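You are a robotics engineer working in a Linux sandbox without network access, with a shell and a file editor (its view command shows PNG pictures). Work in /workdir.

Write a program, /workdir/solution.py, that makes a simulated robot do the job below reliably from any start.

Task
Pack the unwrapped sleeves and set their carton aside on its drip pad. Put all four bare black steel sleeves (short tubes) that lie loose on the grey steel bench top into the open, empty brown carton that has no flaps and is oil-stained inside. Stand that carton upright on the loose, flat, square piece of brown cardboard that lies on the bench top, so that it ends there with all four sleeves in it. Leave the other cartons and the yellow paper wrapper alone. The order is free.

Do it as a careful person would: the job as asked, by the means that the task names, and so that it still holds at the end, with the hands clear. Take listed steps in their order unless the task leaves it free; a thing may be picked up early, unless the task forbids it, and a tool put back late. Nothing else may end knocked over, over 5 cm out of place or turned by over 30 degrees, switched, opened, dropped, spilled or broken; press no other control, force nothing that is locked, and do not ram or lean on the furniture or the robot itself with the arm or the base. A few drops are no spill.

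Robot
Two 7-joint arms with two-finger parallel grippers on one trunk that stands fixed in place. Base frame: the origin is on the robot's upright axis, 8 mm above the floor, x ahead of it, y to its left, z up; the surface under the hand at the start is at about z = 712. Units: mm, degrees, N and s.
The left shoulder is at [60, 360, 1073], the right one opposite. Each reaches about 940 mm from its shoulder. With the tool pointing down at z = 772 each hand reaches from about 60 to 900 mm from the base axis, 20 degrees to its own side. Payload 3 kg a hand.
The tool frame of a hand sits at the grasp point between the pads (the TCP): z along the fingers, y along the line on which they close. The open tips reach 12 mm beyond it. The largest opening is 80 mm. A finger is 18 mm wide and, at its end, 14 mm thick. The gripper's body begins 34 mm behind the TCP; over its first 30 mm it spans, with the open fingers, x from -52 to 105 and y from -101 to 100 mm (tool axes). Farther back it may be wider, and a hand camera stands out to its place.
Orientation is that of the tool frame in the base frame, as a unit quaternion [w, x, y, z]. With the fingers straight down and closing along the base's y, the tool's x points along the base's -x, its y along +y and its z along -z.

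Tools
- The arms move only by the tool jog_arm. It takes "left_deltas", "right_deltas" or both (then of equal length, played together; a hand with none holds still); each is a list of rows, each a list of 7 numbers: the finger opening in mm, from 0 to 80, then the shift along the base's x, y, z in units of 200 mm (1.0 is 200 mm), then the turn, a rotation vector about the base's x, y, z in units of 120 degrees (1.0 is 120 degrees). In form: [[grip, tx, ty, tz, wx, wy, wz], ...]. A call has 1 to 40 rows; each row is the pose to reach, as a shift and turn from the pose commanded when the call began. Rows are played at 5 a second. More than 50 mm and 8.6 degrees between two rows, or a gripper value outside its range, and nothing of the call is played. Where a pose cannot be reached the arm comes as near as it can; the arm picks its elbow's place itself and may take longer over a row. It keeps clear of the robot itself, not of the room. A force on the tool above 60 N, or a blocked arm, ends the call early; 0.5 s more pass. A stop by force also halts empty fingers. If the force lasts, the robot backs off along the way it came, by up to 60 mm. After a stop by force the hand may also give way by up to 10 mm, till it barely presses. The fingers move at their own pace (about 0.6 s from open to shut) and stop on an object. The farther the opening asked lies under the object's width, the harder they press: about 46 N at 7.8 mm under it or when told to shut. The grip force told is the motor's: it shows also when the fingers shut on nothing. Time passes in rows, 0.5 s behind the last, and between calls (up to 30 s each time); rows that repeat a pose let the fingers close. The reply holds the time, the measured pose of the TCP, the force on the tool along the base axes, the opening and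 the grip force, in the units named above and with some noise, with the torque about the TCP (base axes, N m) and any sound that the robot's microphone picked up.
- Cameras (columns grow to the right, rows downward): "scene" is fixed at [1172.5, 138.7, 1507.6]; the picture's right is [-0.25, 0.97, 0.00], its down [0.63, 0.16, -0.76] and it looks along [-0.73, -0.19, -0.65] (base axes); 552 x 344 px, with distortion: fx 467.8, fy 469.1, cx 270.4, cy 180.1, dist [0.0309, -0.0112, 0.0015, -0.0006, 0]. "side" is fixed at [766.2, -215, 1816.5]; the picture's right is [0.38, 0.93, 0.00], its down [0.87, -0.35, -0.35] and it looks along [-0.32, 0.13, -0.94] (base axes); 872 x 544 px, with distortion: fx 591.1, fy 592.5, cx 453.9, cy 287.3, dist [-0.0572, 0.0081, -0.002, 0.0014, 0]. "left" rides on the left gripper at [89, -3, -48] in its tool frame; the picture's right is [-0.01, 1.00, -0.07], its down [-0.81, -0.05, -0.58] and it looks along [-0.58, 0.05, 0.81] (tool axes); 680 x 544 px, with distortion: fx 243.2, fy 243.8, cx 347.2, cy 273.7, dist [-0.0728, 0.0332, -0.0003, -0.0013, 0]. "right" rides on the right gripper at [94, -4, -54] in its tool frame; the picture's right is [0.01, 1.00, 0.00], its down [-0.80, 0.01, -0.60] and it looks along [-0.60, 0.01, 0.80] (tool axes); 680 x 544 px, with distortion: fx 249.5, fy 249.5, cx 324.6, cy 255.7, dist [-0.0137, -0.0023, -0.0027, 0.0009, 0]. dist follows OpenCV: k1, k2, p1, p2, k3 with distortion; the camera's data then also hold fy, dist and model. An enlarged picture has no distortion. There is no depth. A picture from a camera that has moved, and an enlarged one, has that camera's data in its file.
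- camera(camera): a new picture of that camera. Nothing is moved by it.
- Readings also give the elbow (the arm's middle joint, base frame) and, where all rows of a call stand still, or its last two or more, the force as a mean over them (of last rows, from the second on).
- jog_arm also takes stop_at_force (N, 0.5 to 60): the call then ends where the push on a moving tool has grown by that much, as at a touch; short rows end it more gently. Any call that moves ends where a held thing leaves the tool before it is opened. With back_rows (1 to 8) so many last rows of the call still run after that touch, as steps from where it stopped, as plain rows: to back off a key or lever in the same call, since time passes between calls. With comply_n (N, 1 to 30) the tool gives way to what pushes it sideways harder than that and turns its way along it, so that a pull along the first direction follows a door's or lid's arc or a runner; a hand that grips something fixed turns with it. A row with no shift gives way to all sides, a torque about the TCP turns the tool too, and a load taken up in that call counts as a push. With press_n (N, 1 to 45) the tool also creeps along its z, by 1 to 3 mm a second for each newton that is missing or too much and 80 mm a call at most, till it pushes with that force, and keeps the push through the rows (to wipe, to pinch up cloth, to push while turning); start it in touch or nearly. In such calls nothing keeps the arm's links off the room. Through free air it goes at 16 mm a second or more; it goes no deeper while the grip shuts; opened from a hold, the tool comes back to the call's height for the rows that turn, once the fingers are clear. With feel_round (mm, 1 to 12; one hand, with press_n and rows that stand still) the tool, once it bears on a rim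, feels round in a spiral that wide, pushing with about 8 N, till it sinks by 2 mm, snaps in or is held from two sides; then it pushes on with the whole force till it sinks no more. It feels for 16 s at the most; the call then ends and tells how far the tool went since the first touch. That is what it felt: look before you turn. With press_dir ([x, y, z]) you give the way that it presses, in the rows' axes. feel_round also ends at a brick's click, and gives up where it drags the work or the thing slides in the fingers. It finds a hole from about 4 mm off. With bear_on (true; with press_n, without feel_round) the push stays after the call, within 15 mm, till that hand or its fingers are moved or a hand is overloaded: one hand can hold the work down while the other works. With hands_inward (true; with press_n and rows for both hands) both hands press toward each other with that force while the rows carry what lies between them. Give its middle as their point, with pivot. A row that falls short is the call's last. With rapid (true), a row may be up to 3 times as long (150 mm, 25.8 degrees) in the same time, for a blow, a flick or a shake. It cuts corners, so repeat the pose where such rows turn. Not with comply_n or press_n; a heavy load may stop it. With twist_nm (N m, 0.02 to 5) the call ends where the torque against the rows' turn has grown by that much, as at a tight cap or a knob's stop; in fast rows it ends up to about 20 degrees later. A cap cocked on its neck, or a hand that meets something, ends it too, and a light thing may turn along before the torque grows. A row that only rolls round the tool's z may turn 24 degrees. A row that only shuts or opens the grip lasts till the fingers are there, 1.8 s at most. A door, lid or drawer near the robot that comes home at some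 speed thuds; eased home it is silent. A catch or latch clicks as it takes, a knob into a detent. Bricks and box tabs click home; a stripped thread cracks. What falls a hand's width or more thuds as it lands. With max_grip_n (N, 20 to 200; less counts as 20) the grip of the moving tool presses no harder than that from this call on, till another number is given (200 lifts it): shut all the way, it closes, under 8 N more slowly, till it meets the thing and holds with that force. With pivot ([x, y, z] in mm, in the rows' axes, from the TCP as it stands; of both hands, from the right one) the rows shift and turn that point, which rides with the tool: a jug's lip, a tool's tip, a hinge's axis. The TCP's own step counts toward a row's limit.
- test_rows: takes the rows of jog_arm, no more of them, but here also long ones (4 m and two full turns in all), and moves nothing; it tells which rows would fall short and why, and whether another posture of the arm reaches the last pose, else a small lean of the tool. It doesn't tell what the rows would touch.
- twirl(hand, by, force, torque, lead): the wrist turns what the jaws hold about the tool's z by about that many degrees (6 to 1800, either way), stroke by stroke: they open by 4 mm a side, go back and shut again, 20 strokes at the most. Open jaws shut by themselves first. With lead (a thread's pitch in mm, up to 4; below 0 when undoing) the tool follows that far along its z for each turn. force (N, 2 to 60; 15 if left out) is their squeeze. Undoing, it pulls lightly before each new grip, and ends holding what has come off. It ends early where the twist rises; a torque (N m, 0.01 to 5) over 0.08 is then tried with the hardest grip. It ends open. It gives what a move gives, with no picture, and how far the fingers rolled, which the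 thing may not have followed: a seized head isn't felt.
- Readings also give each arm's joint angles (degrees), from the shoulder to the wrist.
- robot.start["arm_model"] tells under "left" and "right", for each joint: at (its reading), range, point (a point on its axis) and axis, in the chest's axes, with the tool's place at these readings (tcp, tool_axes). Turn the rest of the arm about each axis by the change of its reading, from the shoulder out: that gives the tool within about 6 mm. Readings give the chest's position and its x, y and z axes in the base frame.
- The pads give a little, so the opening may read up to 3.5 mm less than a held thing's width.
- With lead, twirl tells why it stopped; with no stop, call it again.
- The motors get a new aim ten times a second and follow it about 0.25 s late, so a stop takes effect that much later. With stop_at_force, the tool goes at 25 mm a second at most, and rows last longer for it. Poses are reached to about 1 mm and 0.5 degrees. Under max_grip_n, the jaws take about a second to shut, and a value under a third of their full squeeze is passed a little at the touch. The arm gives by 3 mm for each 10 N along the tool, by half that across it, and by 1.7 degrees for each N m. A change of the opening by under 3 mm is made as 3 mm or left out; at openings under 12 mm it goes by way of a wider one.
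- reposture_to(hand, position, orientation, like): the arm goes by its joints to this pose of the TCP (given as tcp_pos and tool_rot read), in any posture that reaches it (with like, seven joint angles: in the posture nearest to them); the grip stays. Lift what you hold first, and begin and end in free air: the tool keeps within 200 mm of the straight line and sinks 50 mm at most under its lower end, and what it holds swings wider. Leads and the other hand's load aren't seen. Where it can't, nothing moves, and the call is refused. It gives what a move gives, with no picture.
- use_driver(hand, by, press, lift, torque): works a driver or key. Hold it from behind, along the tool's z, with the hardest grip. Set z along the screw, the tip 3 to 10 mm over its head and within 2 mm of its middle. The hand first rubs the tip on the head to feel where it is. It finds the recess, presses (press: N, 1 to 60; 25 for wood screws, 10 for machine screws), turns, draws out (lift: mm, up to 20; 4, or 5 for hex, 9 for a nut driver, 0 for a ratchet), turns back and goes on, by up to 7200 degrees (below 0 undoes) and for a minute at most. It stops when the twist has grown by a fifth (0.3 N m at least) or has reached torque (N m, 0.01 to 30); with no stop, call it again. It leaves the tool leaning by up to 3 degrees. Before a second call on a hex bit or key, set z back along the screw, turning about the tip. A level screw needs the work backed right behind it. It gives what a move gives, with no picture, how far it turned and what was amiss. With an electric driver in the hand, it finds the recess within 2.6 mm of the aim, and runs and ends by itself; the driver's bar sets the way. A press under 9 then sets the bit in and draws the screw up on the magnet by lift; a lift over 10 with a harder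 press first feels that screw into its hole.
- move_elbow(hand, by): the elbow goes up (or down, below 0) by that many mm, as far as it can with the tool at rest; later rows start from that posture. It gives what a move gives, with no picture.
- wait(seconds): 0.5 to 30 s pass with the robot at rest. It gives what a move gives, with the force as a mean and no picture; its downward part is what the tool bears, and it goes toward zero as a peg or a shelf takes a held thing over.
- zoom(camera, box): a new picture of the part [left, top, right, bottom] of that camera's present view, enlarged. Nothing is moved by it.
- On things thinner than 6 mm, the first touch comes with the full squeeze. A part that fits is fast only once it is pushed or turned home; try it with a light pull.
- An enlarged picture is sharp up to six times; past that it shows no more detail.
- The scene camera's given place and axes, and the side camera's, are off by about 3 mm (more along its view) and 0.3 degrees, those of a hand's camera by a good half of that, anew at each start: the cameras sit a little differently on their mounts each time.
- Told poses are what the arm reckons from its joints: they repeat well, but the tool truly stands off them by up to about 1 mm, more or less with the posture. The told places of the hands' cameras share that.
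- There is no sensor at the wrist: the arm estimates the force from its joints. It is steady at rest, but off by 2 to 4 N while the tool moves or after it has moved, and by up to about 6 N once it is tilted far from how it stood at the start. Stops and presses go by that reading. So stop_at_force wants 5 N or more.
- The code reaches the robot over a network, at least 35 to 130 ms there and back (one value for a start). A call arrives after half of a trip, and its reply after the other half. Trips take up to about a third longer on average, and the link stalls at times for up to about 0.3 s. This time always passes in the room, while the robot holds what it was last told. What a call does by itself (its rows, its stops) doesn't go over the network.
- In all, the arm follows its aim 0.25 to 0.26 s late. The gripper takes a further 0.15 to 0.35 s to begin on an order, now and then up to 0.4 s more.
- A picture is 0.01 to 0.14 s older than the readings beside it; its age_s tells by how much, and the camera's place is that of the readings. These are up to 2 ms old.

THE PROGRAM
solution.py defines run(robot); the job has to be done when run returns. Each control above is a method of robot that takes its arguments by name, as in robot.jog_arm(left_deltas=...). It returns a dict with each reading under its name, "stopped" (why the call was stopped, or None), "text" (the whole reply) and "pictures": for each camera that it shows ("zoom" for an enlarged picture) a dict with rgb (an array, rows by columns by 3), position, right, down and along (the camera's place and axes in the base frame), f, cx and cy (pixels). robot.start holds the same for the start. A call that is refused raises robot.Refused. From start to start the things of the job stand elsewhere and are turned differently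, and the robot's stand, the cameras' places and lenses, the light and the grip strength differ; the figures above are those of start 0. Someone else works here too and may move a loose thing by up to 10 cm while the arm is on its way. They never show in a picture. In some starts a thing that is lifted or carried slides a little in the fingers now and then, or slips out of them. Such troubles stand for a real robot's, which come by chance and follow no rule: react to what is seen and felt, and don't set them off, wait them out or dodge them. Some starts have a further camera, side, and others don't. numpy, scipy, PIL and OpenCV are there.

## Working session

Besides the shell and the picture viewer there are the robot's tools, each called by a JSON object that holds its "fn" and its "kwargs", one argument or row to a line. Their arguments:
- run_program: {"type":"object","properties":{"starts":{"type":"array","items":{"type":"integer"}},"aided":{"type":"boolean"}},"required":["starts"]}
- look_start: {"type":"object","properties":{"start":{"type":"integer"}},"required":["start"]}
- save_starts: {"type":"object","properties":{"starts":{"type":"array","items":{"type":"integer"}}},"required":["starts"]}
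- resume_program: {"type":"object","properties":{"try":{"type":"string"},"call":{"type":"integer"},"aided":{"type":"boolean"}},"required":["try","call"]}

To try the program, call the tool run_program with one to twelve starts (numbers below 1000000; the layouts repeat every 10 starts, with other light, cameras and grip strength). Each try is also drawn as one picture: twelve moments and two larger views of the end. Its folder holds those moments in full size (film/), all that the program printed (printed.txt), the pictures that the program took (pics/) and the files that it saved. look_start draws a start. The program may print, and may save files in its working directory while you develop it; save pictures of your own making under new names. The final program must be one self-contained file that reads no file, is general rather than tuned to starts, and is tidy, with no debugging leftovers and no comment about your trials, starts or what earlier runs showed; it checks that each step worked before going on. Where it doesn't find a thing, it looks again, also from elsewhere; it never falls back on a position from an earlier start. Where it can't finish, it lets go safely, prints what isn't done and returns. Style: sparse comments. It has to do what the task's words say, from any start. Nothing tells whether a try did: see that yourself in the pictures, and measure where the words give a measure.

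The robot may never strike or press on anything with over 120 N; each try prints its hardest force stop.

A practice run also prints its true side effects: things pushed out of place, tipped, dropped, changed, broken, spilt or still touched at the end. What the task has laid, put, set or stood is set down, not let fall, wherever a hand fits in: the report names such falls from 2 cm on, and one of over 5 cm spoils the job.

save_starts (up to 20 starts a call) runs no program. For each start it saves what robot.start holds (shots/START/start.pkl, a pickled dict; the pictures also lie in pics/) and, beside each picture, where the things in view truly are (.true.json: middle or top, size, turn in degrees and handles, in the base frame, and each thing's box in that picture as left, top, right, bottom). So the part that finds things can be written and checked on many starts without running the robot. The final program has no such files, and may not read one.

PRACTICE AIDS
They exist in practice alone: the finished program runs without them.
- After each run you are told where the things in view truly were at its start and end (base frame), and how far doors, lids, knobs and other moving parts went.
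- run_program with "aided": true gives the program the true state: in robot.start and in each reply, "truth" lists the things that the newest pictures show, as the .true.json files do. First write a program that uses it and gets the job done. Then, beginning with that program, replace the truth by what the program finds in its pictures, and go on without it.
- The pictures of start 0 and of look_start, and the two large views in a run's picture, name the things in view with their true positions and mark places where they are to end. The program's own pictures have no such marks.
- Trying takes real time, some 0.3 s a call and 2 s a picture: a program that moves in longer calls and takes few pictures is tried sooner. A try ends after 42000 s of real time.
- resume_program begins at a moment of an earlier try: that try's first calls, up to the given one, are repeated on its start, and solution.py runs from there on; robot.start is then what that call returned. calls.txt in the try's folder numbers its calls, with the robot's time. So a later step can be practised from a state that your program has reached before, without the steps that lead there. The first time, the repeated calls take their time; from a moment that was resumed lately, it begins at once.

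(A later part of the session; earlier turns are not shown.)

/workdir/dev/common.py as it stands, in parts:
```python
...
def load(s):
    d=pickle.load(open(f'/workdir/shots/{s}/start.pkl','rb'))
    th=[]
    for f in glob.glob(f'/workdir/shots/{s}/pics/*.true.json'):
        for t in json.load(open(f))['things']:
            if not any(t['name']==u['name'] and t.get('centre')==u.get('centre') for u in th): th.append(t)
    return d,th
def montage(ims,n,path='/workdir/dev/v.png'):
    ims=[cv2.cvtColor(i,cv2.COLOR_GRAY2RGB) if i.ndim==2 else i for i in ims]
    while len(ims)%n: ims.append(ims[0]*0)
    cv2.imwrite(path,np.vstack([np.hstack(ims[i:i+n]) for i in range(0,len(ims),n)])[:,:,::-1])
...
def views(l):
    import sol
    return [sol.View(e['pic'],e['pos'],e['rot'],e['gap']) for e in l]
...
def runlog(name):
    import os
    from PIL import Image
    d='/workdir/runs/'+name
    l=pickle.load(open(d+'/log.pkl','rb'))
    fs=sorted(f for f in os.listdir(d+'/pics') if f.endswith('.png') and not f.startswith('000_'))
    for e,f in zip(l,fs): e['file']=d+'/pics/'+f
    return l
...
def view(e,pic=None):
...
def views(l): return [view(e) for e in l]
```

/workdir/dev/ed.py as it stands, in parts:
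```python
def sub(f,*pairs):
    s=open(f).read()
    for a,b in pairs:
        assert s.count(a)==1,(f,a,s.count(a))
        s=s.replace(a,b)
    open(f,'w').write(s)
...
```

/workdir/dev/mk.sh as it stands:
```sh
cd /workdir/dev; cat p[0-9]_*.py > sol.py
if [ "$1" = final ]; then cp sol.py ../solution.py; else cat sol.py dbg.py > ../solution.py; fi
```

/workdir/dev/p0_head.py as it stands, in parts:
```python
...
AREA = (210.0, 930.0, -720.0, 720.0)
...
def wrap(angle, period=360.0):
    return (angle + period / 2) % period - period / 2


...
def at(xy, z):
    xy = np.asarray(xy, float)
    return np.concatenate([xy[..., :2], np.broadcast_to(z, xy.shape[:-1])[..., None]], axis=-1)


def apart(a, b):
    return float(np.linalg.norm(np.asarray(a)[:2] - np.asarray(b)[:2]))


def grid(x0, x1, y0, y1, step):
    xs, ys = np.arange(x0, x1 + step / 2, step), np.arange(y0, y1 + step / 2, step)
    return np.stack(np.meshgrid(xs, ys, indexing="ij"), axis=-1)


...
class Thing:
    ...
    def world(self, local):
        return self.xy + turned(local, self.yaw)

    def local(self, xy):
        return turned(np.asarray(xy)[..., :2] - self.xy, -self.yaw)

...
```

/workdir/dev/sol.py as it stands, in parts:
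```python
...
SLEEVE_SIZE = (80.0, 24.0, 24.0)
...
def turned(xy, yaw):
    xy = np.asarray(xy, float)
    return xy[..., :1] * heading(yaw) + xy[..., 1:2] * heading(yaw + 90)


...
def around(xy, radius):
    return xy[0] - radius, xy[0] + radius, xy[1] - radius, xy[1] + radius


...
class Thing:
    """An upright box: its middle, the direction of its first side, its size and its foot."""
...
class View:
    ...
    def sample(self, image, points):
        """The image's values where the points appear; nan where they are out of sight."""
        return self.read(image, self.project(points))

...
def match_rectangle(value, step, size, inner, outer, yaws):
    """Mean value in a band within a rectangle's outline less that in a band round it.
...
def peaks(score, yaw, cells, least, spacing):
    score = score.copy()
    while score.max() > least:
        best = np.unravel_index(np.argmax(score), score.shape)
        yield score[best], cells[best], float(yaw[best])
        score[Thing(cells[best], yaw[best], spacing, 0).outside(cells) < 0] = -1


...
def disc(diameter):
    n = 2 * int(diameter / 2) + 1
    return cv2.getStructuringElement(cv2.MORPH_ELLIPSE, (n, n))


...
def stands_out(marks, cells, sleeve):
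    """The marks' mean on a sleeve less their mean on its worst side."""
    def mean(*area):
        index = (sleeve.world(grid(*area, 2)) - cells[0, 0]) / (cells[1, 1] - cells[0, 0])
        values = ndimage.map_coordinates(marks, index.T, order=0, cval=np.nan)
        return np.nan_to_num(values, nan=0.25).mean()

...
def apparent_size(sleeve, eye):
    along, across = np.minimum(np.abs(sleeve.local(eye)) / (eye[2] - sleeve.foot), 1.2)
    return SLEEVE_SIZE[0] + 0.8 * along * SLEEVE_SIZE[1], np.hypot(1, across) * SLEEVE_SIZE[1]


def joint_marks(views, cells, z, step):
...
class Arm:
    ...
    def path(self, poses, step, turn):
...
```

```bash
cd /workdir/dev && cat common.py dbg.py ed.py odd.py mis.py t_sl.py t_st.py; ls /workdir; ls /workdir/* -d; ls /workdir/tries 2>/dev/null | tail -50
```

```text
import pickle, json, glob, numpy as np, cv2
def load(s):
    d=pickle.load(open(f'/workdir/shots/{s}/start.pkl','rb'))
    th=[]
    for f in glob.glob(f'/workdir/shots/{s}/pics/*.true.json'):
        for t in json.load(open(f))['things']:
            if not any(t['name']==u['name'] and t.get('centre')==u.get('centre') for u in th): th.append(t)
    return d,th
def montage(ims,n,path='/workdir/dev/v.png'):
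    ims=[cv2.cvtColor(i,cv2.COLOR_GRAY2RGB) if i.ndim==2 else i for i in ims]
    while len(ims)%n: ims.append(ims[0]*0)
    cv2.imwrite(path,np.vstack([np.hstack(ims[i:i+n]) for i in range(0,len(ims),n)])[:,:,::-1])
S5=[20, 21, 12, 23, 4, 25, 16, 27, 28, 9]
def log5(s): return pickle.load(open(f'/workdir/runs/005_start{s}/log.pkl','rb'))
def things(l):
    import sol
    T=[]
    for e in l:
        for t in e['truth']:
            if 'size' in t and not any(t['name']==q['name'] and np.linalg.norm(np.subtract(t['centre'],q['centre']))<5 for q in T): T.append(t)
    mk=lambda t,dy=0,sz=None: sol.Thing(np.array(t['centre'][:2]),t['yaw']+dy,sz or tuple(t['size']),t['foot_top_z'][0])
    g=lambda n:[t for t in T if t['name']==n]
    return ([mk(t) for t in g('empty carton')]+[None])[0],([mk(t,90,(200,225,5)) for t in g('cardboard pad')]+[None])[0],[mk(t) for t in g('steel sleeve')]
def views(l):
    import sol
    return [sol.View(e['pic'],e['pos'],e['rot'],e['gap']) for e in l]
np.set_printoptions(precision=2,suppress=True,linewidth=200)
def runlog(name):
    import os
    from PIL import Image
    d='/workdir/runs/'+name
    l=pickle.load(open(d+'/log.pkl','rb'))
    fs=sorted(f for f in os.listdir(d+'/pics') if f.endswith('.png') and not f.startswith('000_'))
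    for e,f in zip(l,fs): e['file']=d+'/pics/'+f
    return l
class P:
    def __init__(s,e): s.pos=e['pos']; s.axes=e['rot']
    def place(s,p): return p@s.axes.T+s.pos
def view(e,pic=None):
    import sol,types
    from PIL import Image
    p=pic or dict(e['pic'])
    if 'rgb' not in p: p['rgb']=np.array(Image.open(e['file']).convert('RGB'))
    cam=e.get('camera')
    a=types.SimpleNamespace(gap=e['gap'],pose=P(e),name='x',robot=types.SimpleNamespace(camera=lambda camera:{'pictures':{camera:p}}))
    v=sol.Arm.look(a,cam); v.tcp=e['pos']; v.tool=e['rot']
    return v
def views(l): return [view(e) for e in l]


# ======== development only
import pickle as _pk, sys as _sys, time as _time
np.set_printoptions(precision=1, suppress=True, linewidth=200)
_LOG, _OUT, _ST = [], [], {}
def _f(x):
    if isinstance(x, Thing): return f"<{x.xy[0]:.0f},{x.xy[1]:.0f},{x.yaw:.0f} z{x.foot:.0f}>"
    if isinstance(x, Pose): return f"P({x.pos[0]:.0f},{x.pos[1]:.0f},{x.pos[2]:.0f}|{x.yaw:.0f},{x.pitch:.0f},{x.roll:.0f})"
    if isinstance(x, Grasp): return f"G({x.arm.name[0]} {_f(x.pose)} d{x.offset:.0f} o{x.opening:.0f} c{x.clearance:.0f})"
    if isinstance(x, Slot): return f"S({_f(x.pose)} d{x.offset:.0f})"
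    if isinstance(x, Arm): return x.name[0]
    if isinstance(x, (View, Job)): return ""
    if isinstance(x, (list, tuple)): return "[" + " ".join(_f(v) for v in x) + "]"
    if isinstance(x, (float, np.floating)): return f"{x:.2f}"
    return str(x).replace("\n", "")
def _say(*a): _OUT.append(f"{_ST.get('clock', 0):.0f} " + " ".join(str(v) for v in a))
def _trace(owner, name, args=True, after=None):
    fn = getattr(owner, name) if not isinstance(owner, dict) else owner[name]
    def w(*a, **k):
        r = fn(*a, **k)
        if name in ('find_lying', 'find_standing'): r = list(r)
        _say(name, _f(a) if args else "", "->", _f(r), after(*a) if after else "")
        return r
    owner.__setitem__(name, w) if isinstance(owner, dict) else setattr(owner, name, w)
for _n in ("find_lying", "find_standing", "find_packed", "find_held", "choose_slot", "match_pad", "find_box"): _trace(globals(), _n, False)
for _n in ("plan_grasp", "plan_carry", "examine", "pick", "pack", "lay_out", "lost", "scout", "search", "rake", "carton_shifted", "examine_standing", "make_room", "correct_bench"): _trace(Job, _n, _n in ("examine", "scout", "examine_standing", "correct_bench"))
_trace(Job, "refit_carton", False, lambda j, *a: _f(j.carton))
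for _n in ("inspect", "survey"): _trace(Job, _n, False, lambda j, *a: _f([j.carton, j.carton.size, j.pad]))
_trace(Arm, "touch_down")
_look = Arm.look
def _look2(self, camera=None):
    v = _look(self, camera)
    tags = [_sys._getframe(i).f_code.co_name for i in (1, 2, 3)]
    _LOG.append(dict(tag=tags, camera=camera, hand=self.name, pic=_ST["pic"], pos=self.pose.pos, rot=self.pose.axes, gap=self.gap, truth=_ST["truth"], clock=_ST.get("clock"), carton=_ST["job"].carton and vars(_ST["job"].carton).copy(), pad=_ST["job"].pad and vars(_ST["job"].pad).copy(), bench=_ST["job"].bench))
    T = [f"{t['name'][0]}({t['centre'][0]:.0f},{t['centre'][1]:.0f},{t['centre'][2]:.0f},{t['yaw']:.0f},t{t['tilt']})" for t in _ST["truth"] if t["name"] in ("steel sleeve", "empty carton", "cardboard pad")]
    new = [t for t in T if t not in _ST.setdefault("T", set())]; _ST["T"].update(T)
    _say(f"  pic{len(_LOG) - 1} c{_ST['n']}", self.name[0], tags[0] if tags[0] != "look_from" else tags[1], *new)
    return v
Arm.look = _look2
_work = Job.work
def _work2(self):
    try: _work(self)
    except Exception:
        import traceback; _say("!!", traceback.format_exc()); raise
Job.work = _work2
_init = Job.__init__
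def _init2(self, robot): _ST["job"] = self; _init(self, robot)
Job.__init__ = _init2
class _Robot:
    def __init__(self, r): self._r = r; self.start = r.start; self.Refused = r.Refused
    def __getattr__(self, n):
        def call(**k):
            r = getattr(self._r, n)(**k); _ST["n"] = _ST.get("n", 0) + 1
            if "clock" in r: _ST["clock"] = r["clock"]
            if n == "camera": _ST["pic"] = r["pictures"][k["camera"]]; _ST["truth"] = r.get("truth", [])
            if n == "test_rows" and "would fall short:" in r["text"]: _say("   TEST", r["text"][:230])
            if n == "jog_arm":
                extra = [l[:150] for l in r["text"].split("\n") if not l.startswith(("left_", "right_", "chest", "clock", "left joints", "right joints")) and "changed by as much" not in l]
                who = [_sys._getframe(i).f_code.co_name for i in range(2, 6)]
                if extra or (r["stopped"] and "touch_down" not in who): _say("   JOG", f"c{_ST['n']}", who[2:], (r["stopped"] or "")[:90], extra)
            return r
        return call
_run = run
def run(robot):
    t = _time.process_time()
    try: _run(_Robot(robot))
    finally:
        open("trace.txt", "w").write("\n".join(_OUT) + f"\ncpu {_time.process_time() - t:.0f}\n")
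        for e in _LOG: e["pic"] = {k: v for k, v in e["pic"].items() if k != "rgb"}
        _pk.dump(_LOG, open("log.pkl", "wb"))
def sub(f,*pairs):
    s=open(f).read()
    for a,b in pairs:
        assert s.count(a)==1,(f,a,s.count(a))
        s=s.replace(a,b)
    open(f,'w').write(s)
def between(f,a,b,new):
    s=open(f).read()
    i=s.index(a); j=s.index(b,i) if b else len(s)
    open(f,'w').write(s[:i]+new+s[j:])
import sys,re,glob
for pat in sys.argv[1:]:
  for d in sorted(glob.glob('/workdir/runs/'+pat)):
    L=open(d+'/trace.txt').read().split('\n')
    print('==',d.split('/')[-1],'relays',sum(' lay_out' in x for x in L),'carries',sum('plan_carry' in x for x in L),L[-2])
    for x in L:
        m=re.search(r'touch_down .*-> (-?[\d.]+)',x)
        g=re.search(r'plan_grasp.*\|(-?\d+),(-?\d+),.* c(-?\d+)',x)
        if ('False' in x and 'plan_grasp' not in x) or any(k in x for k in (' lost',' JOG',' TEST',' search',' scout','match_pad','[None','!!')) or (m and abs(float(m.group(1)))>4) or (g and (int(g.group(2)) or int(g.group(3))<19)):
            print('  ',x[:230])


_LAY = [(558,-23),(592,-12),(533,-107),(408,-39),(427,-66),(598,-148),(558,-43),(512,-47),(536,-99),(606,-186)]
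def _take(job, xy, arm, holds=((0, 0),), pitch=0):
    s = min(job.wanted, key=lambda s: apart(s.xy, xy))
    job.examine(s, Slot(None, None, 0))
    g = job.feasible(job.grasps(s, [arm], holds, (pitch,)), 5)
    assert job.pick(s, g)
    return g
def _put(job, arm, xy, yaw):
    p = min((arm.unwound(Pose(at(xy, job.bench + 13), yaw + f)) for f in (0, 180)), key=lambda p: abs(p.yaw - arm.middle_yaw(p.pos)))
    job.go(arm, p.raised(40)); arm.touch_down(p.pos[2]); arm.set_grip(40.); arm.move(p.level(job.travel_height))
def _shove(job, arm, xy, yaw, dist):
    p = arm.unwound(Pose(at(xy - 27 * heading(yaw), job.bench + 17), yaw)); arm.grip = 25.
    job.go(arm, p.raised(50)); arm.move(p, feel=8); arm.move(p.advanced(dist + 6), speed=10, feel=10); arm.move(arm.pose.advanced(-15), arm.pose.advanced(-15).level(job.travel_height))
def m_stand(job):
    arm = job.arms[0]
    g = _take(job, (450, 250), arm, [(-15, 0)], 46)
    p = Pose(at(g.pose.pos, job.bench + 57), g.pose.yaw, -44)
    arm.move(arm.pose.level(job.bench + 120), p.level(job.bench + 120)); arm.touch_down(p.pos[2]); arm.set_grip(60.); arm.move(p.raised(100))
def m_pallet(job, d=55):
    arm = job.arms[0]
    y = 560.; xs = np.arange(500, 900., 2)
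    job.carve([job.look_from(arm, (720, 500), 380, 0, 20)])
    x = xs[np.argmax(job.space.clearance(at(np.stack([xs, xs * 0 + y], 1), job.bench + 80)) < 0)]
    _take(job, (420, 330), arm); _put(job, arm, np.array([x - 130, y]), 90); _shove(job, arm, np.array([x - 130, y]), 0, 130 - d)
def m_pad(job):
    arm = job.arms[1]
    _take(job, (450, 0), arm); _put(job, arm, job.pad.xy + (-165, 0), 80)
def m_carton(job):
    arm = job.arms[1]
    job.move_carton(job.pad, job.pad.top); job.fetch(min(job.wanted, key=lambda s: apart(s.xy, job.middle)))
    c = job.carton; w = max((0, 90, 180, 270), key=lambda w: heading(c.yaw + w)[1]); xy = c.world(heading(w) * (c.half + 125)); assert xy[0] < 600
    _take(job, (450, 0), arm); _put(job, arm, xy, c.yaw + w + 90); _shove(job, arm, xy, c.yaw + w + 180, 88)
    job.loose.insert(0, Thing(xy, 0., SLEEVE_SIZE, job.bench)); return True
def m_padwrong(job):
    job.pad.xy = job.pad.xy + (50, 60); job.pad.yaw += 20; return True
def m_padwrong2(job):
    job.pad.xy = job.pad.xy + (-20, 12); return True
def m_full(job):
    job.move_carton(job.pad, job.pad.top)
    while len(job.packed) < 4: job.fetch(min(job.wanted, key=lambda s: apart(s.xy, job.middle)))
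    job.move_carton(replace(job.carton, xy=job.carton.xy + (10, 90), yaw=job.carton.yaw + 15), job.pad.top); return True
def m_drop(job, h=200):
    arm = job.arms[1]
    _take(job, (450, 0), arm); c = job.carton
    job.go(arm, Pose(at(c.xy + (40, 30), job.bench + h), 30.)); arm.set_grip(60.); job.lost(); return True
_survey = Job.survey
def _survey2(self):
    _survey(self)
    k = int(np.argmin([apart(self.carton.xy, p) for p in _LAY]))
    keep = MISCHIEF[k](self) if k in MISCHIEF else True
    _say("!! mischief done")
    if not keep:
        _survey(self)
Job.survey = _survey2
from common import *
from sol import *
import time
ims=[]
for s in S5:
    l=log5(s); V=views(l); C,P,S=things(l); t=time.time()
    F=find_sleeves(V[:4],C.foot,least=.2)
    def d(q):
        m=min(S,key=lambda m:apart(m.xy,q.xy)); return m,apart(m.xy,q.xy)
    print(s,' '.join(f'{sc:.2f}:'+(f'{d(q)[1]:.0f}' if d(q)[1]<25 else f'X{q.xy}') for sc,q in F[:6]),round(time.time()-t,1),end=' || ')
    for v,e in zip(V[4:],l[4:]):
        m=min(S,key=lambda q:apart(q.xy,e['pos']))
        sc,q=min(find_sleeves([v],C.foot,around(m.xy,130),1.0),key=lambda f:apart(f[1].xy,m.xy))
        print(f'{sc:.2f}',m.local(q.xy).round(0),round(wrap(q.yaw-m.yaw,180)),end='; ')
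    t=time.time();sp=Space(C.foot)
    for v in V[:6]: sp.carve(v,C,P)
    sp.clearance(np.zeros((1,3))); print(round(time.time()-t,1))
    im=cv2.applyColorMap(cv2.resize((sp.heights()*1.2).astype(np.uint8),None,fx=2,fy=2,interpolation=0),cv2.COLORMAP_TURBO)[:,:,::-1].copy()
    for q in S+[C,P]: cv2.polylines(im,[((q.outline()-sp.cells[0,0])/3+1)[:,::-1].astype(np.int32)],True,(255,255,255))
    ims.append(im)
montage(ims[1:],3)
from common import *
from sol import *
import sys,glob,time
for d in sorted(sum((glob.glob('/workdir/runs/'+p) for p in sys.argv[1:]),[])):
    name=d.split('/')[-1]; l=runlog(name); V=views(l[:6]); b=l[7]['bench']
    print(name,[(round(s,2),*t.xy.round().astype(int).tolist()) for s,t in [(float(a),b_) for a,b_ in find_standing(V,b,least=0.3)]][:4])
dev
pics
runs
shots
solution.py
start0
/workdir/dev
/workdir/pics
/workdir/runs
/workdir/shots
/workdir/solution.py
/workdir/start0
```

```bash
cd /workdir/dev && ls ../runs && sh mk.sh && cat > t_close.py <<'E'
from common import *
from sol import *
import sys,glob,time,os,pickle
def truth_sleeves(e):
    return [Thing(np.array(t['centre'][:2]),t['yaw'],SLEEVE_SIZE,t['foot_top_z'][0]) for t in e['truth'] if t['name']=='steel sleeve' and t['foot_top_z'][1]-t['foot_top_z'][0]<30]
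if __name__=='__main__':
  out=[]
  for d in sorted(sum((glob.glob('/workdir/runs/'+p) for p in sys.argv[1:]),[])):
    name=d.split('/')[-1]
    if not os.path.exists(d+'/log.pkl'): continue
    l=runlog(name)
    for i,e in enumerate(l):
        tag=e['tag'][0] if e['tag'][0]!='look_from' else e['tag'][1]
        if tag in('examine','pick'): out.append((name,i,tag))
  print(len(out)); 
  print(l[8]['truth'][:3])
  pickle.dump(out,open('close.pkl','wb'))
E
python t_close.py '006*' '007*' '008*' '009*'
```

```text
002_start7
003_start0
004_start13
004_start8
005_start12
005_start16
005_start20
005_start21
005_start23
005_start25
005_start27
005_start28
005_start4
005_start9
006_start30
007_start31
007_start32
007_start33
007_start34
007_start35
007_start36
007_start37
007_start38
007_start39
008_start40
008_start41
008_start44
008_start45
008_start47
008_start49
009_start41
009_start42
009_start43
009_start44
009_start48
009_start50
009_start59
314
[{'name': 'steel sleeve', 'centre': [469.0, 193.0, 741.0], 'size': [80.0, 24.0, 24.0], 'yaw': 71.0, 'tilt': 0, 'foot_top_z': [729.0, 753.0]}, {'name': 'empty carton', 'centre': [606.0, -186.0, 786.0], 'size': [198.0, 228.0, 115.0], 'yaw': -5.0, 'tilt': 0, 'foot_top_z': [729.0, 844.0]}, {'name': 'steel sleeve', 'centre': [447.0, 313.0, 741.0], 'size': [80.0, 24.0, 24.0], 'yaw': 11.0, 'tilt': 0, 'foot_top_z': [729.0, 753.0]}]
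```

```bash
cd /workdir/dev && cat > t_patch.py <<'E'
from t_close import *
out=pickle.load(open('close.pkl','rb'))
ims=[];logs={}
import random; random.seed(1)
sel=[o for o in out if o[0] in('009_start50',) and o[1] in(16,17)]+[o for o in out if (o[0],o[1]) in (('009_start48',7),('009_start48',6),('006_start30',20))]+[o for o in out if o[0]=='009_start59'][:12]+random.sample(out,70)
for name,i,tag in sel:
    l=logs.setdefault(name,runlog(name)); e=l[i]; v=view(e)
    S=truth_sleeves(e)
    if not S: continue
    s=min(S,key=lambda s:apart(s.xy,e['pos']))
    if apart(s.xy,e['pos'])>130: continue
    pts=at(s.world(grid(-45,45,-70,70,0.8)[...,::-1]),s.foot+12)
    im=np.nan_to_num(v.sample(v.rgb,pts),nan=0).clip(0,255)
    im=(255*(im/255)**0.7).astype(np.uint8).copy()
    cv2.putText(im,f'{name[2]}_{name[9:]} {i}{tag[0]} {v.eye[2]-s.foot:.0f}',(2,10),0,0.38,(255,255,0))
    ims.append(im)
montage(ims[:72],8)
E
python t_patch.py
```

```text
(no output)
```

View /workdir/dev/v.png

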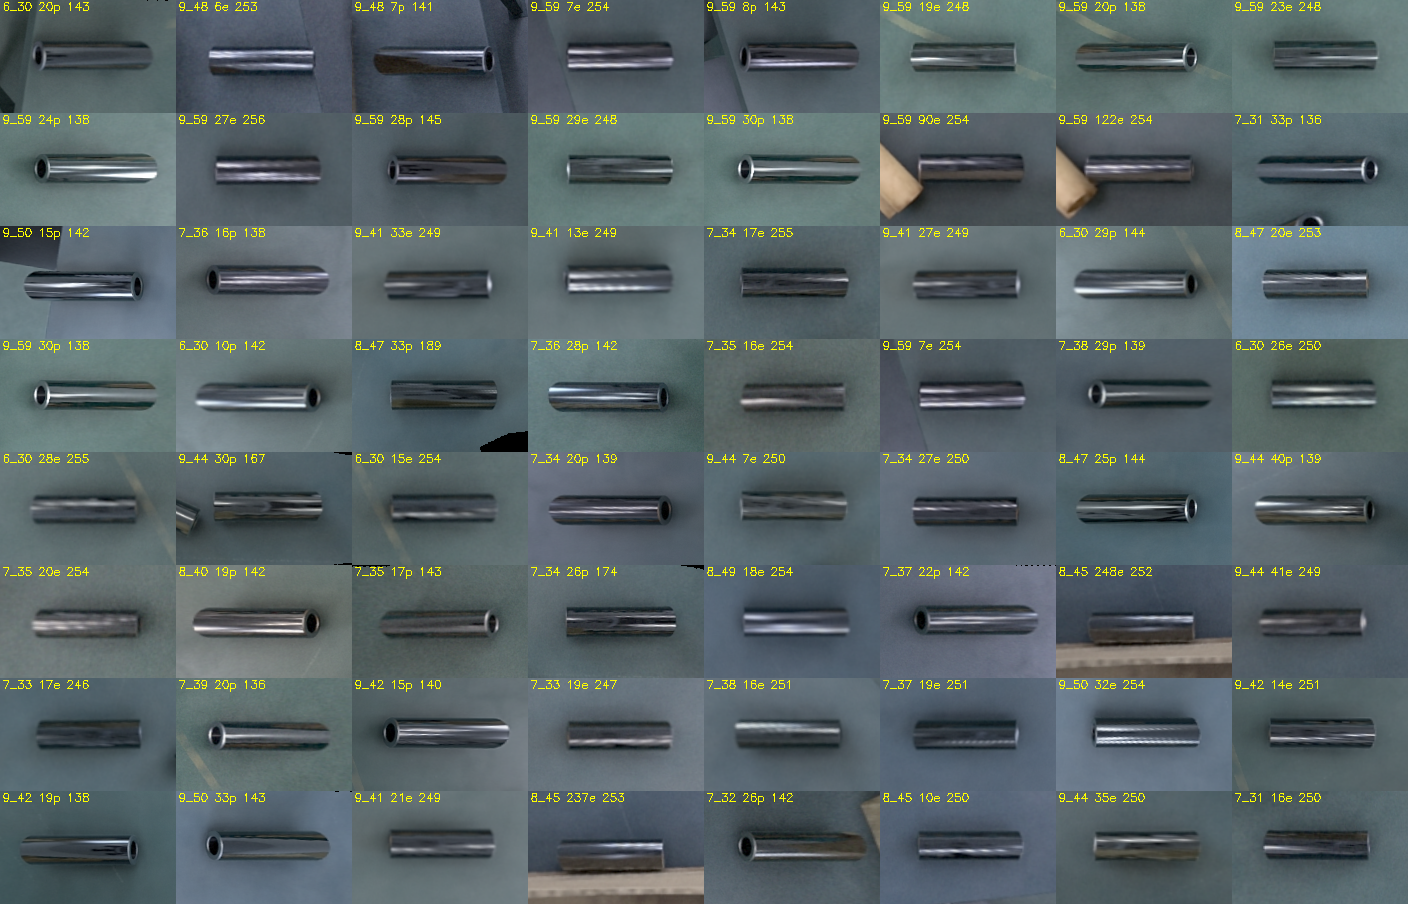

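```bash
cd /workdir/dev && grep -n "pic1[4-9]\|pic2[0-9]\|examine" ../runs/009_start50/trace.txt | head -40; python - <<'E'
from t_close import *
l=runlog('009_start50')
for i in (16,17): print(l[i]['tag'],l[i]['pos'],[ (t['centre'],t['foot_top_z']) for t in l[i]['truth'] if t['name']=='steel sleeve'])
E
```

```text
23:73   pic10 c33 r examine
25:73 examine [ <542,165,126 z709> S(P(514,-351,829|137,0,0) d25)] -> True 
41:118   pic14 c55 r examine
43:118 examine [ <346,114,174 z709> S(None d0)] -> True 
44:124   pic15 c59 r pick
51:170   pic16 c75 r examine s(552,-213,724,177,t20)
53:173   pic17 c77 r examine
55:173 examine [ <555,-124,0 z713> S(P(555,-380,833|-67,0,0) d18)] -> False 
57:182   pic18 c80 l examine
59:182 examine [ <643,166,88 z709> S(P(555,-380,833|-67,0,0) d18)] -> True 
61:188   pic19 c84 l pick
68:220   pic20 c97 r examine s(526,-45,724,103,t0)
70:220 examine [ <524,-45,104 z713> S(P(555,-380,833|-67,0,0) d18)] -> True 
72:225   pic21 c101 r pick
76:238   pic22 c107 r aim s(551,-385,931,114,t1)
81:258   pic23 c117 r look_inside s(557,-397,734,114,t0)
86:272   pic24 c120 r examine
88:276   pic25 c122 r examine
90:276 examine [ <290,-252,35 z709> S(P(572,-344,833|38,0,0) d25)] -> False 
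92:289   pic26 c125 l look_around
93:292   pic27 c127 l look_around
95:292 examine_standing [ <902,8,0 z709>] -> False 
97:296   pic28 c129 l look_around
98:299   pic29 c131 l look_around
100:299 examine_standing [ <825,30,0 z709>] -> False 
105:310 examine_standing [ <880,-138,0 z709>] -> False 
107:315   pic32 c138 r examine
109:315 examine [ <448,316,4 z709> S(P(572,-344,833|38,0,0) d25)] -> True 
128:369 examine_standing [ <640,-435,0 z709>] -> False 
133:377 examine_standing [ <592,658,0 z709>] -> False 
138:387 examine_standing [ <838,-125,0 z709>] -> False 
143:394 examine_standing [ <445,-425,0 z709>] -> False 
148:401 examine_standing [ <450,-260,0 z709>] -> False 
153:408 examine_standing [ <645,-268,0 z709>] -> False 
158:415 examine_standing [ <521,-222,0 z709>] -> True 
179:475 examine_standing [ <521,-222,0 z709>] -> False 
230:640 examine_standing [ <705,10,0 z713>] -> False 
235:651 examine_standing [ <821,-113,0 z713>] -> True 
242:658 examine_standing [ <700,-70,0 z713>] -> False 
247:668 examine_standing [ <598,662,0 z713>] -> False 
['look_from', 'examine', 'w'] [ 579.49 -124.19  899.66] [([447.0, 319.0, 724.0], [712.0, 736.0]), ([552.0, -213.0, 724.0], [708.0, 739.0]), ([644.0, 166.0, 724.0], [712.0, 736.0]), ([495.0, -338.0, 735.0], [719.0, 750.0])]
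['look_from', 'examine', 'w'] [ 542.09 -124.19 1069.66] [([447.0, 319.0, 724.0], [712.0, 736.0]), ([552.0, -213.0, 724.0], [708.0, 739.0]), ([644.0, 166.0, 724.0], [712.0, 736.0]), ([495.0, -338.0, 735.0], [719.0, 750.0])]
```

```bash
cd /workdir/dev && sed -i 's/<30\]/<37]/' t_close.py && cat > t_ev.py <<'E'
from t_close import *
import sol
from multiprocessing import Pool
def old_marks(view,points,step): return _sm(view,points,step)
_sm=sol.steel_marks
def tex_marks(view, points, step, lo=0.02, hi=0.05):
    grey = view.sample(view.grey, points)
    detail = np.abs(np.nan_to_num(cv2.GaussianBlur(grey,(0,0),0.8/step) - cv2.GaussianBlur(grey, (0, 0), 2.5/step)))
    detail = cv2.morphologyEx(cv2.GaussianBlur(detail,(0,0),1/step), cv2.MORPH_CLOSE, disc(16/step))
    return np.minimum(_sm(view,points,step), np.clip((detail-lo)/(hi-lo),0,1))
if __name__=='__main__':
    sel=[('009_start50',16),('009_start50',17),('009_start48',7),('006_start30',20),('008_start45',248),('008_start45',237),('009_start59',122),('007_start33',17)]
    ims=[]
    for name,i in sel:
        e=runlog(name)[i]; v=view(e); s=min(truth_sleeves(e),key=lambda s:apart(s.xy,e['pos']))
        pts=at(grid(*around(s.xy,110),1.),s.foot+12)
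        grey=v.sample(v.grey,pts)
        ims.append((255*(np.nan_to_num(v.sample(v.rgb,pts)).clip(0,255)/255)**.7).astype(np.uint8))
        detail = np.abs(np.nan_to_num(cv2.GaussianBlur(grey,(0,0),0.8) - cv2.GaussianBlur(grey, (0, 0), 2.5)))
        for m in (old_marks(v,pts,1.),tex_marks(v,pts,1.)):
            ims.append((np.nan_to_num(m,nan=.3).clip(0,1)*255).astype(np.uint8))
    montage(ims,6)
E
python t_ev.py
```

```text
(no output)
```

View /workdir/dev/v.png

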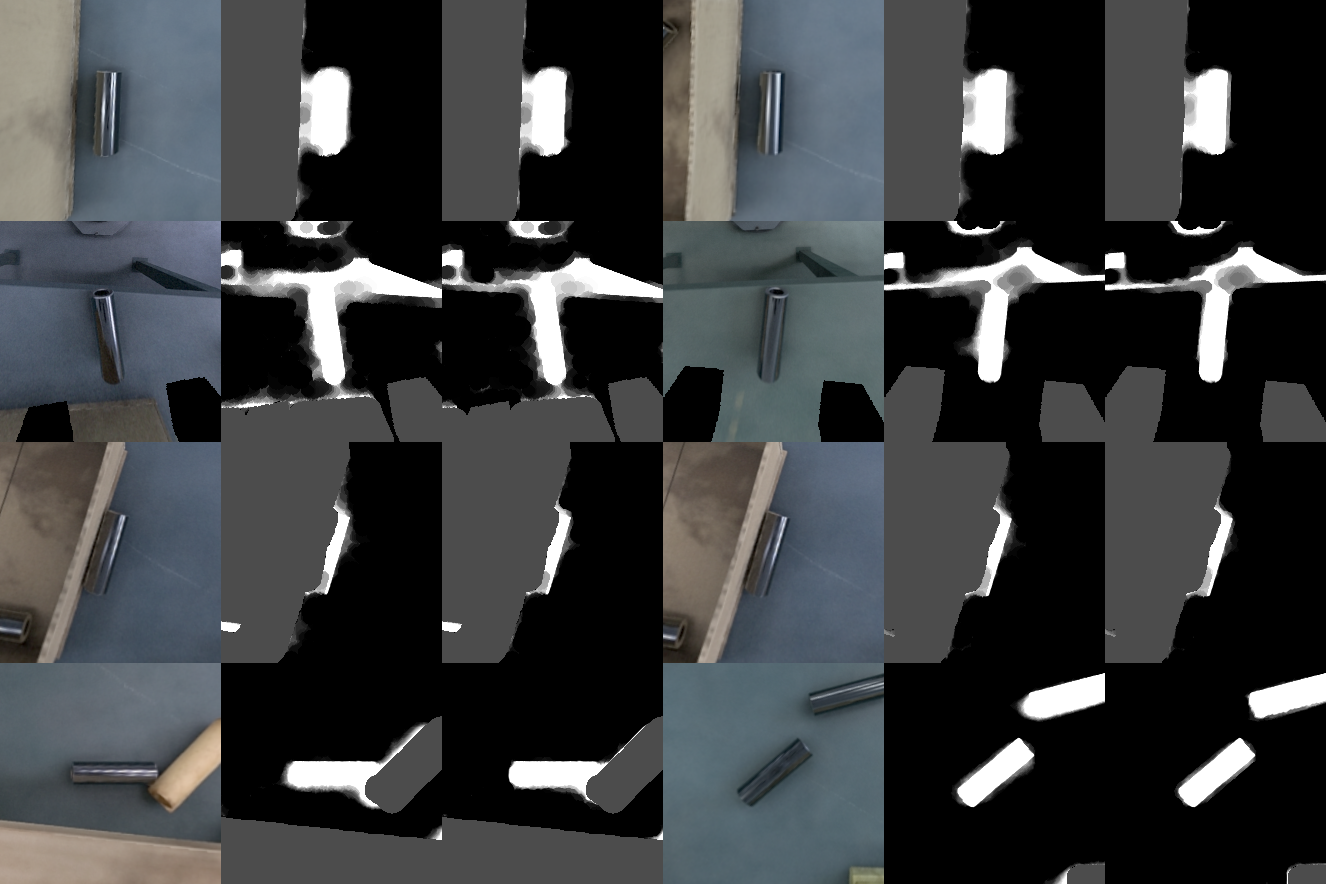

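```bash
cd /workdir/dev && cat > t_ev.py <<'E'
from t_close import *
import sol
from multiprocessing import Pool
cv2.setNumThreads(1)
def slopes(view, points, step):
    grey = view.sample(cv2.GaussianBlur(view.grey,(0,0),0.7), points)
    return np.stack(np.gradient(grey, step), axis=-1)
def streaks(slope, yaw):
    along, across = np.moveaxis(np.abs(turned(slope, -yaw)), -1, 0)
    return np.clip((across - 2*along - 0.01)/0.03, 0, 1)
def feats(view, s, size):
    """fine features of a candidate"""
    loc=grid(-70,70,-34,34,1.)
    pts=at(s.world(loc), s.foot+12)
    g=np.abs(slopes(view,pts,1.))
    a=np.clip((g[...,1]-2*g[...,0]-0.01)/0.03,0,1); b=np.clip((g[...,0]-g[...,1]-0.01)/0.03,0,1)
    return a,b
if __name__=='__main__':
    sel=[('009_start50',16),('009_start50',17),('009_start48',7),('006_start30',20),('008_start45',248),('007_start35',16),('009_start59',122),('007_start33',17)]
    ims=[]
    for name,i in sel:
        e=runlog(name)[i]; v=view(e); s=min(truth_sleeves(e),key=lambda s:apart(s.xy,e['pos']))
        pts=at(grid(*around(s.xy,110),1.),s.foot+12)
        ims.append((255*(np.nan_to_num(v.sample(v.rgb,pts)).clip(0,255)/255)**.7).astype(np.uint8))
        g=slopes(v,pts,1.)
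        for m in (streaks(g,s.yaw),streaks(g,s.yaw+90)):
            ims.append((np.nan_to_num(m,nan=.3).clip(0,1)*255).astype(np.uint8))
    montage(ims,6)
E
python t_ev.py
```

```text
(no output)
```

View /workdir/dev/v.png

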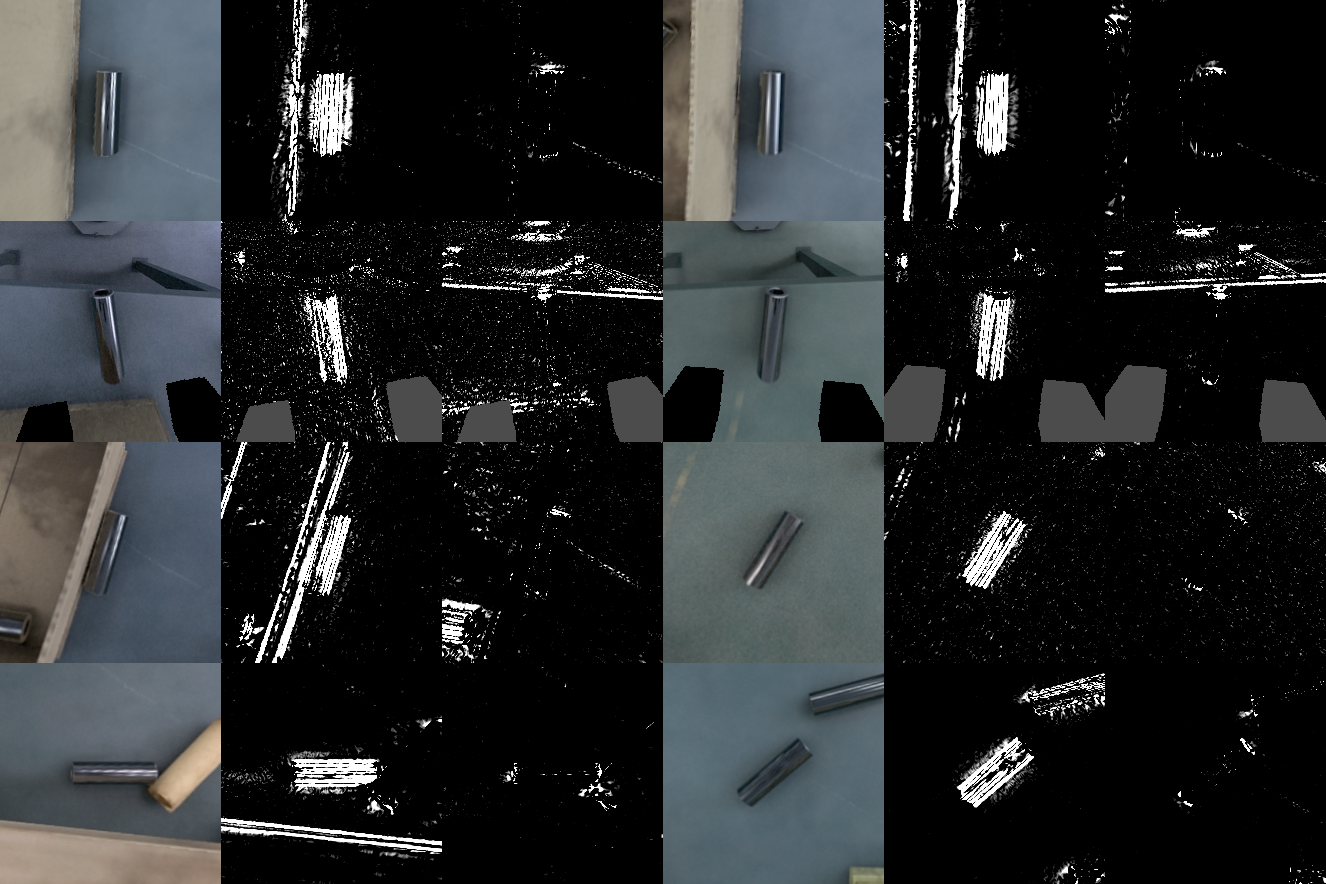

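```bash
cd /workdir/dev && cat > t_ev2.py <<'E'
from t_ev import *
def sfeat(views,s):
    loc=grid(-64,64,-24,24,1.); pts=at(s.world(loc), s.foot+12)
    tot=0;w=1e-9
    for v in views:
        a=streaks(slopes(v,pts,1.),0.)
        steep=(v.eye[2]-s.foot)/np.linalg.norm(at(s.xy,s.foot)-v.eye)
        sh=np.isfinite(a)*steep**6
        tot=tot+sh*np.nan_to_num(a); w=w+sh
    a=np.where(w>1e-4,tot/w,0.3); x,y=loc[...,0],loc[...,1]
    m=lambda k: float(a[k].mean())
    return [m((abs(x)<34)&(abs(y)<13)), min(m((abs(x)<34)&(abs(y-k)<7)) for k in(-6,6)), min(m((abs(x-k)<12)&(abs(y)<13)) for k in(-22,22)),
            *sorted([m((k*x>50)&(abs(y)<13)) for k in(1,-1)]), *sorted([m((k*y>18)&(abs(x)<34)) for k in(1,-1)])]
def cands(views,bench,area,step,size,T):
    cells=grid(*area,step); marks=joint_marks(views,cells,bench+12,step)
    score,yaw=match_rectangle(marks,step,size,(-9,0),(0,12),np.arange(0,180,2*step))
    R=[]
    for match,xy,angle in peaks(score,yaw,cells,0.22,(130,40)):
        s=Thing(xy,angle,size,bench)
        t=min(T,key=lambda t:apart(t.xy,xy),default=None)
        err=[*t.local(xy),wrap(angle-t.yaw,180)] if t else [999]*3
        R.append([*xy,angle,*err,match,stands_out(marks,cells,s),*sfeat(views,s)])
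    return R
def job(name):
    l=runlog(name); out=[]
    b=l[7]['bench']; T=sum((truth_sleeves(e) for e in l[:6]),[])
    out.append((name,0,'survey',cands(views(l[:6]),b,AREA,2.5,(83,25),T),T))
    for i,e in enumerate(l[:60]):
        tag=e['tag'][0] if e['tag'][0]!='look_from' else e['tag'][1]
        if tag in('examine','pick'):
            v=view(e); T=truth_sleeves(e)
            s=min(T,key=lambda s:apart(s.xy,e['pos']),default=None)
            c=e['pos'][:2]
            size=apparent_size(s,v.eye) if s and apart(s.xy,c)<130 else (83,25)
            out.append((name,i,tag,cands([v],e['bench'],around(c,220 if tag=='examine' else 110),1.0,size,T),[t for t in T if apart(t.xy,c)<100]))
    return out
if __name__=='__main__':
    names=[d.split('/')[-1] for d in sorted(sum((glob.glob('/workdir/runs/'+p) for p in sys.argv[1:]),[])) if os.path.exists(d+'/log.pkl')]
    with Pool(2) as p: out=sum(p.map(job,names,1),[])
    pickle.dump(out,open('cands.pkl','wb'))
E
time python t_ev2.py '006*' '007*' '008*' '009*' 2>&1 | tail -3
cat > t_ev3.py <<'E'
from t_close import *
import matplotlib; matplotlib.use('Agg'); import matplotlib.pyplot as plt
E
python -c "import matplotlib; print('mpl')"
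```

```text
    raise self._value
IndexError: list index out of range
real	4m53.389s
user	9m19.616s
sys	0m12.240s
Traceback (most recent call last):
  File "<string>", line 1, in <module>
    import matplotlib; print('mpl')
    ^^^^^^^^^^^^^^^^^
ModuleNotFoundError: No module named 'matplotlib'
```

```bash
cd /workdir/dev && python - <<'E'
from ed import *
sub('t_ev2.py',("    b=l[7]['bench']","    if len(l)<8: return []\n    b=l[7]['bench']"))
E
OMP_NUM_THREADS=1 OPENBLAS_NUM_THREADS=1 timeout 570 python t_ev2.py '006*' '007*' '008*' '009*' 2>&1 | tail -3
cat > t_ev3.py <<'E'
from t_close import *
out=pickle.load(open('cands.pkl','rb'))
for kind in ('survey','examine','pick'):
    R=[];N=[]
    for name,i,tag,C,T in out:
        if tag==kind:
            for c in C:
                if c[0]>250: R.append(c); N.append((name,i))
    R=np.array(R); true=(np.hypot(R[:,3],R[:,4])<16)&(abs(R[:,5])<20)
    st=np.minimum(R[:,9],R[:,10])-R[:,12]
    print(kind,true.sum(),(~true).sum(),'err95',np.percentile(abs(R[true,3:6]),[95,100],axis=0))
    for nm,sc in (('match',R[:,6]),('old',(R[:,6]+R[:,7])/2),('streak',st),('m+s',(R[:,6]+st)/2),('m+s2',(R[:,6]+st-R[:,13])/2),('all',(R[:,6]+R[:,7]+st)/3)):
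        print(f'  {nm:7s} T',np.sort(sc[true])[:9],' F',np.sort(sc[~true])[::-1][:9])
    sc=(R[:,6]+st)/2
    for k in np.argsort(np.where(true,sc,9))[:5]: print('   T',N[k],R[k])
    for k in np.argsort(np.where(~true,-sc,9))[:5]: print('   F',N[k],R[k])
E
python t_ev3.py
```

```text
survey 84 1098 err95 [[2.87 3.49 3.  ]
 [3.2  4.32 4.  ]]
  match   T [0.5  0.52 0.53 0.53 0.54 0.54 0.54 0.55 0.56]  F [0.53 0.53 0.5  0.49 0.47 0.47 0.46 0.45 0.45]
  old     T [0.45 0.45 0.49 0.49 0.5  0.52 0.53 0.54 0.56]  F [0.59 0.52 0.51 0.48 0.46 0.45 0.45 0.45 0.43]
  streak  T [0.35 0.38 0.38 0.41 0.42 0.42 0.46 0.47 0.48]  F [0.32 0.28 0.28 0.27 0.25 0.25 0.25 0.25 0.24]
  m+s     T [0.46 0.48 0.48 0.5  0.5  0.53 0.53 0.53 0.54]  F [0.37 0.35 0.32 0.31 0.31 0.3  0.3  0.29 0.29]
  m+s2    T [0.41 0.45 0.46 0.47 0.47 0.48 0.49 0.5  0.51]  F [0.37 0.34 0.31 0.31 0.3  0.3  0.29 0.29 0.29]
  all     T [0.44 0.47 0.5  0.52 0.52 0.55 0.55 0.57 0.57]  F [0.48 0.41 0.38 0.38 0.37 0.35 0.35 0.35 0.33]
   T ('009_start48', 0) [352.5  -50.    10.    -1.21   2.19   2.     0.5    0.41   0.54   0.48   0.49   0.     0.06   0.1    0.32]
   T ('009_start48', 0) [665.   320.    10.     0.17   0.98   0.     0.53   0.46   0.67   0.66   0.58   0.     0.16   0.04   0.32]
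   T ('008_start49', 0) [617.5   -5.   140.    -1.04   0.41   2.     0.59   0.73   0.55   0.38   0.56   0.     0.     0.03   0.07]
   T ('007_start38', 0) [662.5  320.    10.    -2.29   1.42   0.     0.58   0.51   0.71   0.67   0.65   0.     0.24   0.03   0.34]
   T ('007_start38', 0) [350.   -52.5   10.     1.62   4.32   2.     0.52   0.55   0.56   0.54   0.51   0.     0.03   0.1    0.38]
   F ('007_start34', 0) [ 302.5  -242.5    40.    -43.13  485.08   85.      0.49    0.69    0.41    0.37    0.25    0.      0.01    0.      0.02]
   F ('006_start30', 0) [ 292.5  -252.5    35.    -14.11 -367.99   41.      0.37    0.54    0.39    0.37    0.33    0.01    0.01    0.01    0.02]
   F ('007_start37', 0) [ 255.   -225.     35.    226.73  351.32   16.      0.38    0.25    0.33    0.28    0.27    0.      0.      0.02    0.03]
   F ('008_start45', 0) [ 285.   -252.5    30.   -126.47  111.81  -59.      0.39    0.51    0.31    0.25    0.26    0.      0.01    0.      0.  ]
   F ('007_start32', 0) [685.   667.5  100.   142.02 262.91  77.     0.34  -0.05   0.42   0.34   0.4    0.02   0.06   0.04   0.15]
examine 201 2452 err95 [[10.26 10.    6.  ]
 [15.33 15.27 14.  ]]
  match   T [0.29 0.3  0.31 0.31 0.32 0.32 0.33 0.34 0.37]  F [0.73 0.69 0.68 0.68 0.67 0.65 0.65 0.65 0.65]
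  old     T [0.05 0.05 0.11 0.12 0.17 0.19 0.19 0.19 0.2 ]  F [0.71 0.67 0.67 0.66 0.63 0.63 0.62 0.59 0.57]
  streak  T [-0.35 -0.16 -0.14 -0.12 -0.04 -0.01 -0.01 -0.   -0.  ]  F [0.61 0.59 0.59 0.57 0.55 0.54 0.52 0.52 0.51]
  m+s     T [0.06 0.13 0.14 0.16 0.16 0.17 0.2  0.22 0.26]  F [0.6  0.58 0.56 0.56 0.56 0.53 0.53 0.52 0.5 ]
  m+s2    T [-0.11  0.03  0.03  0.04  0.07  0.07  0.15  0.18  0.19]  F [0.6  0.57 0.55 0.52 0.51 0.5  0.48 0.48 0.48]
  all     T [0.06 0.11 0.11 0.12 0.12 0.13 0.14 0.16 0.18]  F [0.56 0.53 0.49 0.47 0.47 0.46 0.46 0.44 0.43]
   T ('006_start30', 59) [ 549.75 -371.42  144.     14.62   -3.57    7.      0.29    0.22    0.6     0.52    0.38    0.49    0.54    0.35    0.78]
   T ('009_start50', 18) [462.17 323.81  16.    15.33   4.28  14.     0.3   -0.07   0.4    0.39   0.26   0.19   0.3    0.11   0.34]
   T ('009_start59', 7) [682.53 272.82 178.   -10.49   0.46   0.     0.63   0.46   0.54   0.48   0.24   0.     0.58   0.13   0.14]
   T ('007_start31', 16) [579.07 427.05 178.    -8.69   4.73  -7.     0.31   0.03   0.3    0.3    0.3    0.01   0.3    0.25   0.3 ]
   T ('008_start40', 6) [645.81 161.67  78.     4.26   1.96 -10.     0.32   0.1    0.32   0.31   0.3    0.01   0.3    0.26   0.32]
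   F ('009_start42', 18) [660.53 350.82  24.    -4.24 -19.03   1.     0.65   0.47   0.65   0.55   0.6    0.     0.     0.01   0.85]
   F ('006_start30', 19) [442.31 301.83   2.    -5.28 -17.     0.     0.54   0.25   0.66   0.65   0.61   0.     0.     0.02   0.61]
   F ('009_start41', 13) [462.88 351.46  58.    12.89  14.19   1.     0.55   0.34   0.7    0.65   0.6    0.     0.04   0.02   0.77]
   F ('007_start36', 9) [633.03 230.82 140.     8.64  17.25  -5.     0.52   0.26   0.68   0.66   0.59   0.     0.     0.16   0.68]
   F ('007_start34', 13) [459.17 382.31 158.     3.44 -15.78   4.     0.57   0.28   0.6    0.54   0.56   0.     0.     0.16   0.56]
pick 128 774 err95 [[ 5.51  4.44  4.  ]
 [ 8.97 15.29  8.  ]]
  match   T [0.5  0.55 0.55 0.56 0.56 0.57 0.58 0.59 0.6 ]  F [0.63 0.57 0.57 0.52 0.52 0.51 0.5  0.5  0.5 ]
  old     T [0.29 0.36 0.36 0.46 0.46 0.49 0.49 0.49 0.5 ]  F [0.6  0.56 0.55 0.53 0.53 0.52 0.52 0.47 0.46]
  streak  T [0.   0.   0.02 0.06 0.15 0.26 0.37 0.42 0.44]  F [0.49 0.43 0.36 0.35 0.3  0.28 0.23 0.22 0.21]
  m+s     T [0.31 0.31 0.32 0.33 0.42 0.48 0.5  0.52 0.52]  F [0.53 0.49 0.4  0.38 0.36 0.35 0.34 0.32 0.31]
  m+s2    T [0.26 0.28 0.3  0.3  0.4  0.41 0.43 0.46 0.46]  F [0.49 0.49 0.39 0.38 0.34 0.33 0.3  0.3  0.3 ]
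  all     T [0.26 0.31 0.33 0.33 0.33 0.47 0.48 0.49 0.51]  F [0.51 0.44 0.43 0.4  0.38 0.37 0.35 0.34 0.32]
   T ('007_start32', 20) [655.   362.    22.    -4.97  -6.58  -1.     0.55   0.16   0.32   0.3    0.29   0.01   0.22   0.06   0.3 ]
   T ('007_start31', 39) [543.75 -62.01  82.     8.97   0.98   3.     0.62   0.3    0.41   0.36   0.3    0.     0.3    0.11   0.13]
   T ('009_start42', 25) [652.   360.    26.    -8.51  -7.25   3.     0.62   0.35   0.45   0.29   0.44   0.     0.27   0.05   0.3 ]
   T ('007_start31', 33) [545.05 -63.24  84.     8.01  -0.53   5.     0.67   0.32   0.37   0.35   0.3    0.     0.3    0.07   0.19]
   T ('007_start33', 18) [509.5  400.5  102.     2.03  -2.1   -3.     0.68   0.56   0.6    0.56   0.45   0.     0.3    0.03   0.14]
   F ('009_start42', 15) [671.11 125.14  10.    -1.73  17.27   2.     0.63   0.48   0.58   0.54   0.43   0.     0.     0.07   0.33]
   F ('009_start59', 8) [456.   202.5   64.     4.75  15.38  -7.     0.49   0.11   0.6    0.56   0.5    0.     0.     0.02   0.51]
   F ('007_start34', 26) [624.63 487.82  98.   -50.92  85.3   32.     0.44   0.08   0.5    0.39   0.5    0.01   0.03   0.02   0.12]
   F ('009_start44', 30) [623.83 489.66  96.    71.34  63.83   6.     0.41   0.03   0.51   0.37   0.52   0.     0.01   0.01   0.11]
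   F ('009_start48', 7) [302.5   11.    70.    39.82 -65.18  62.     0.57   0.62   0.43   0.33   0.35   0.09   0.19   0.03   0.09]
```

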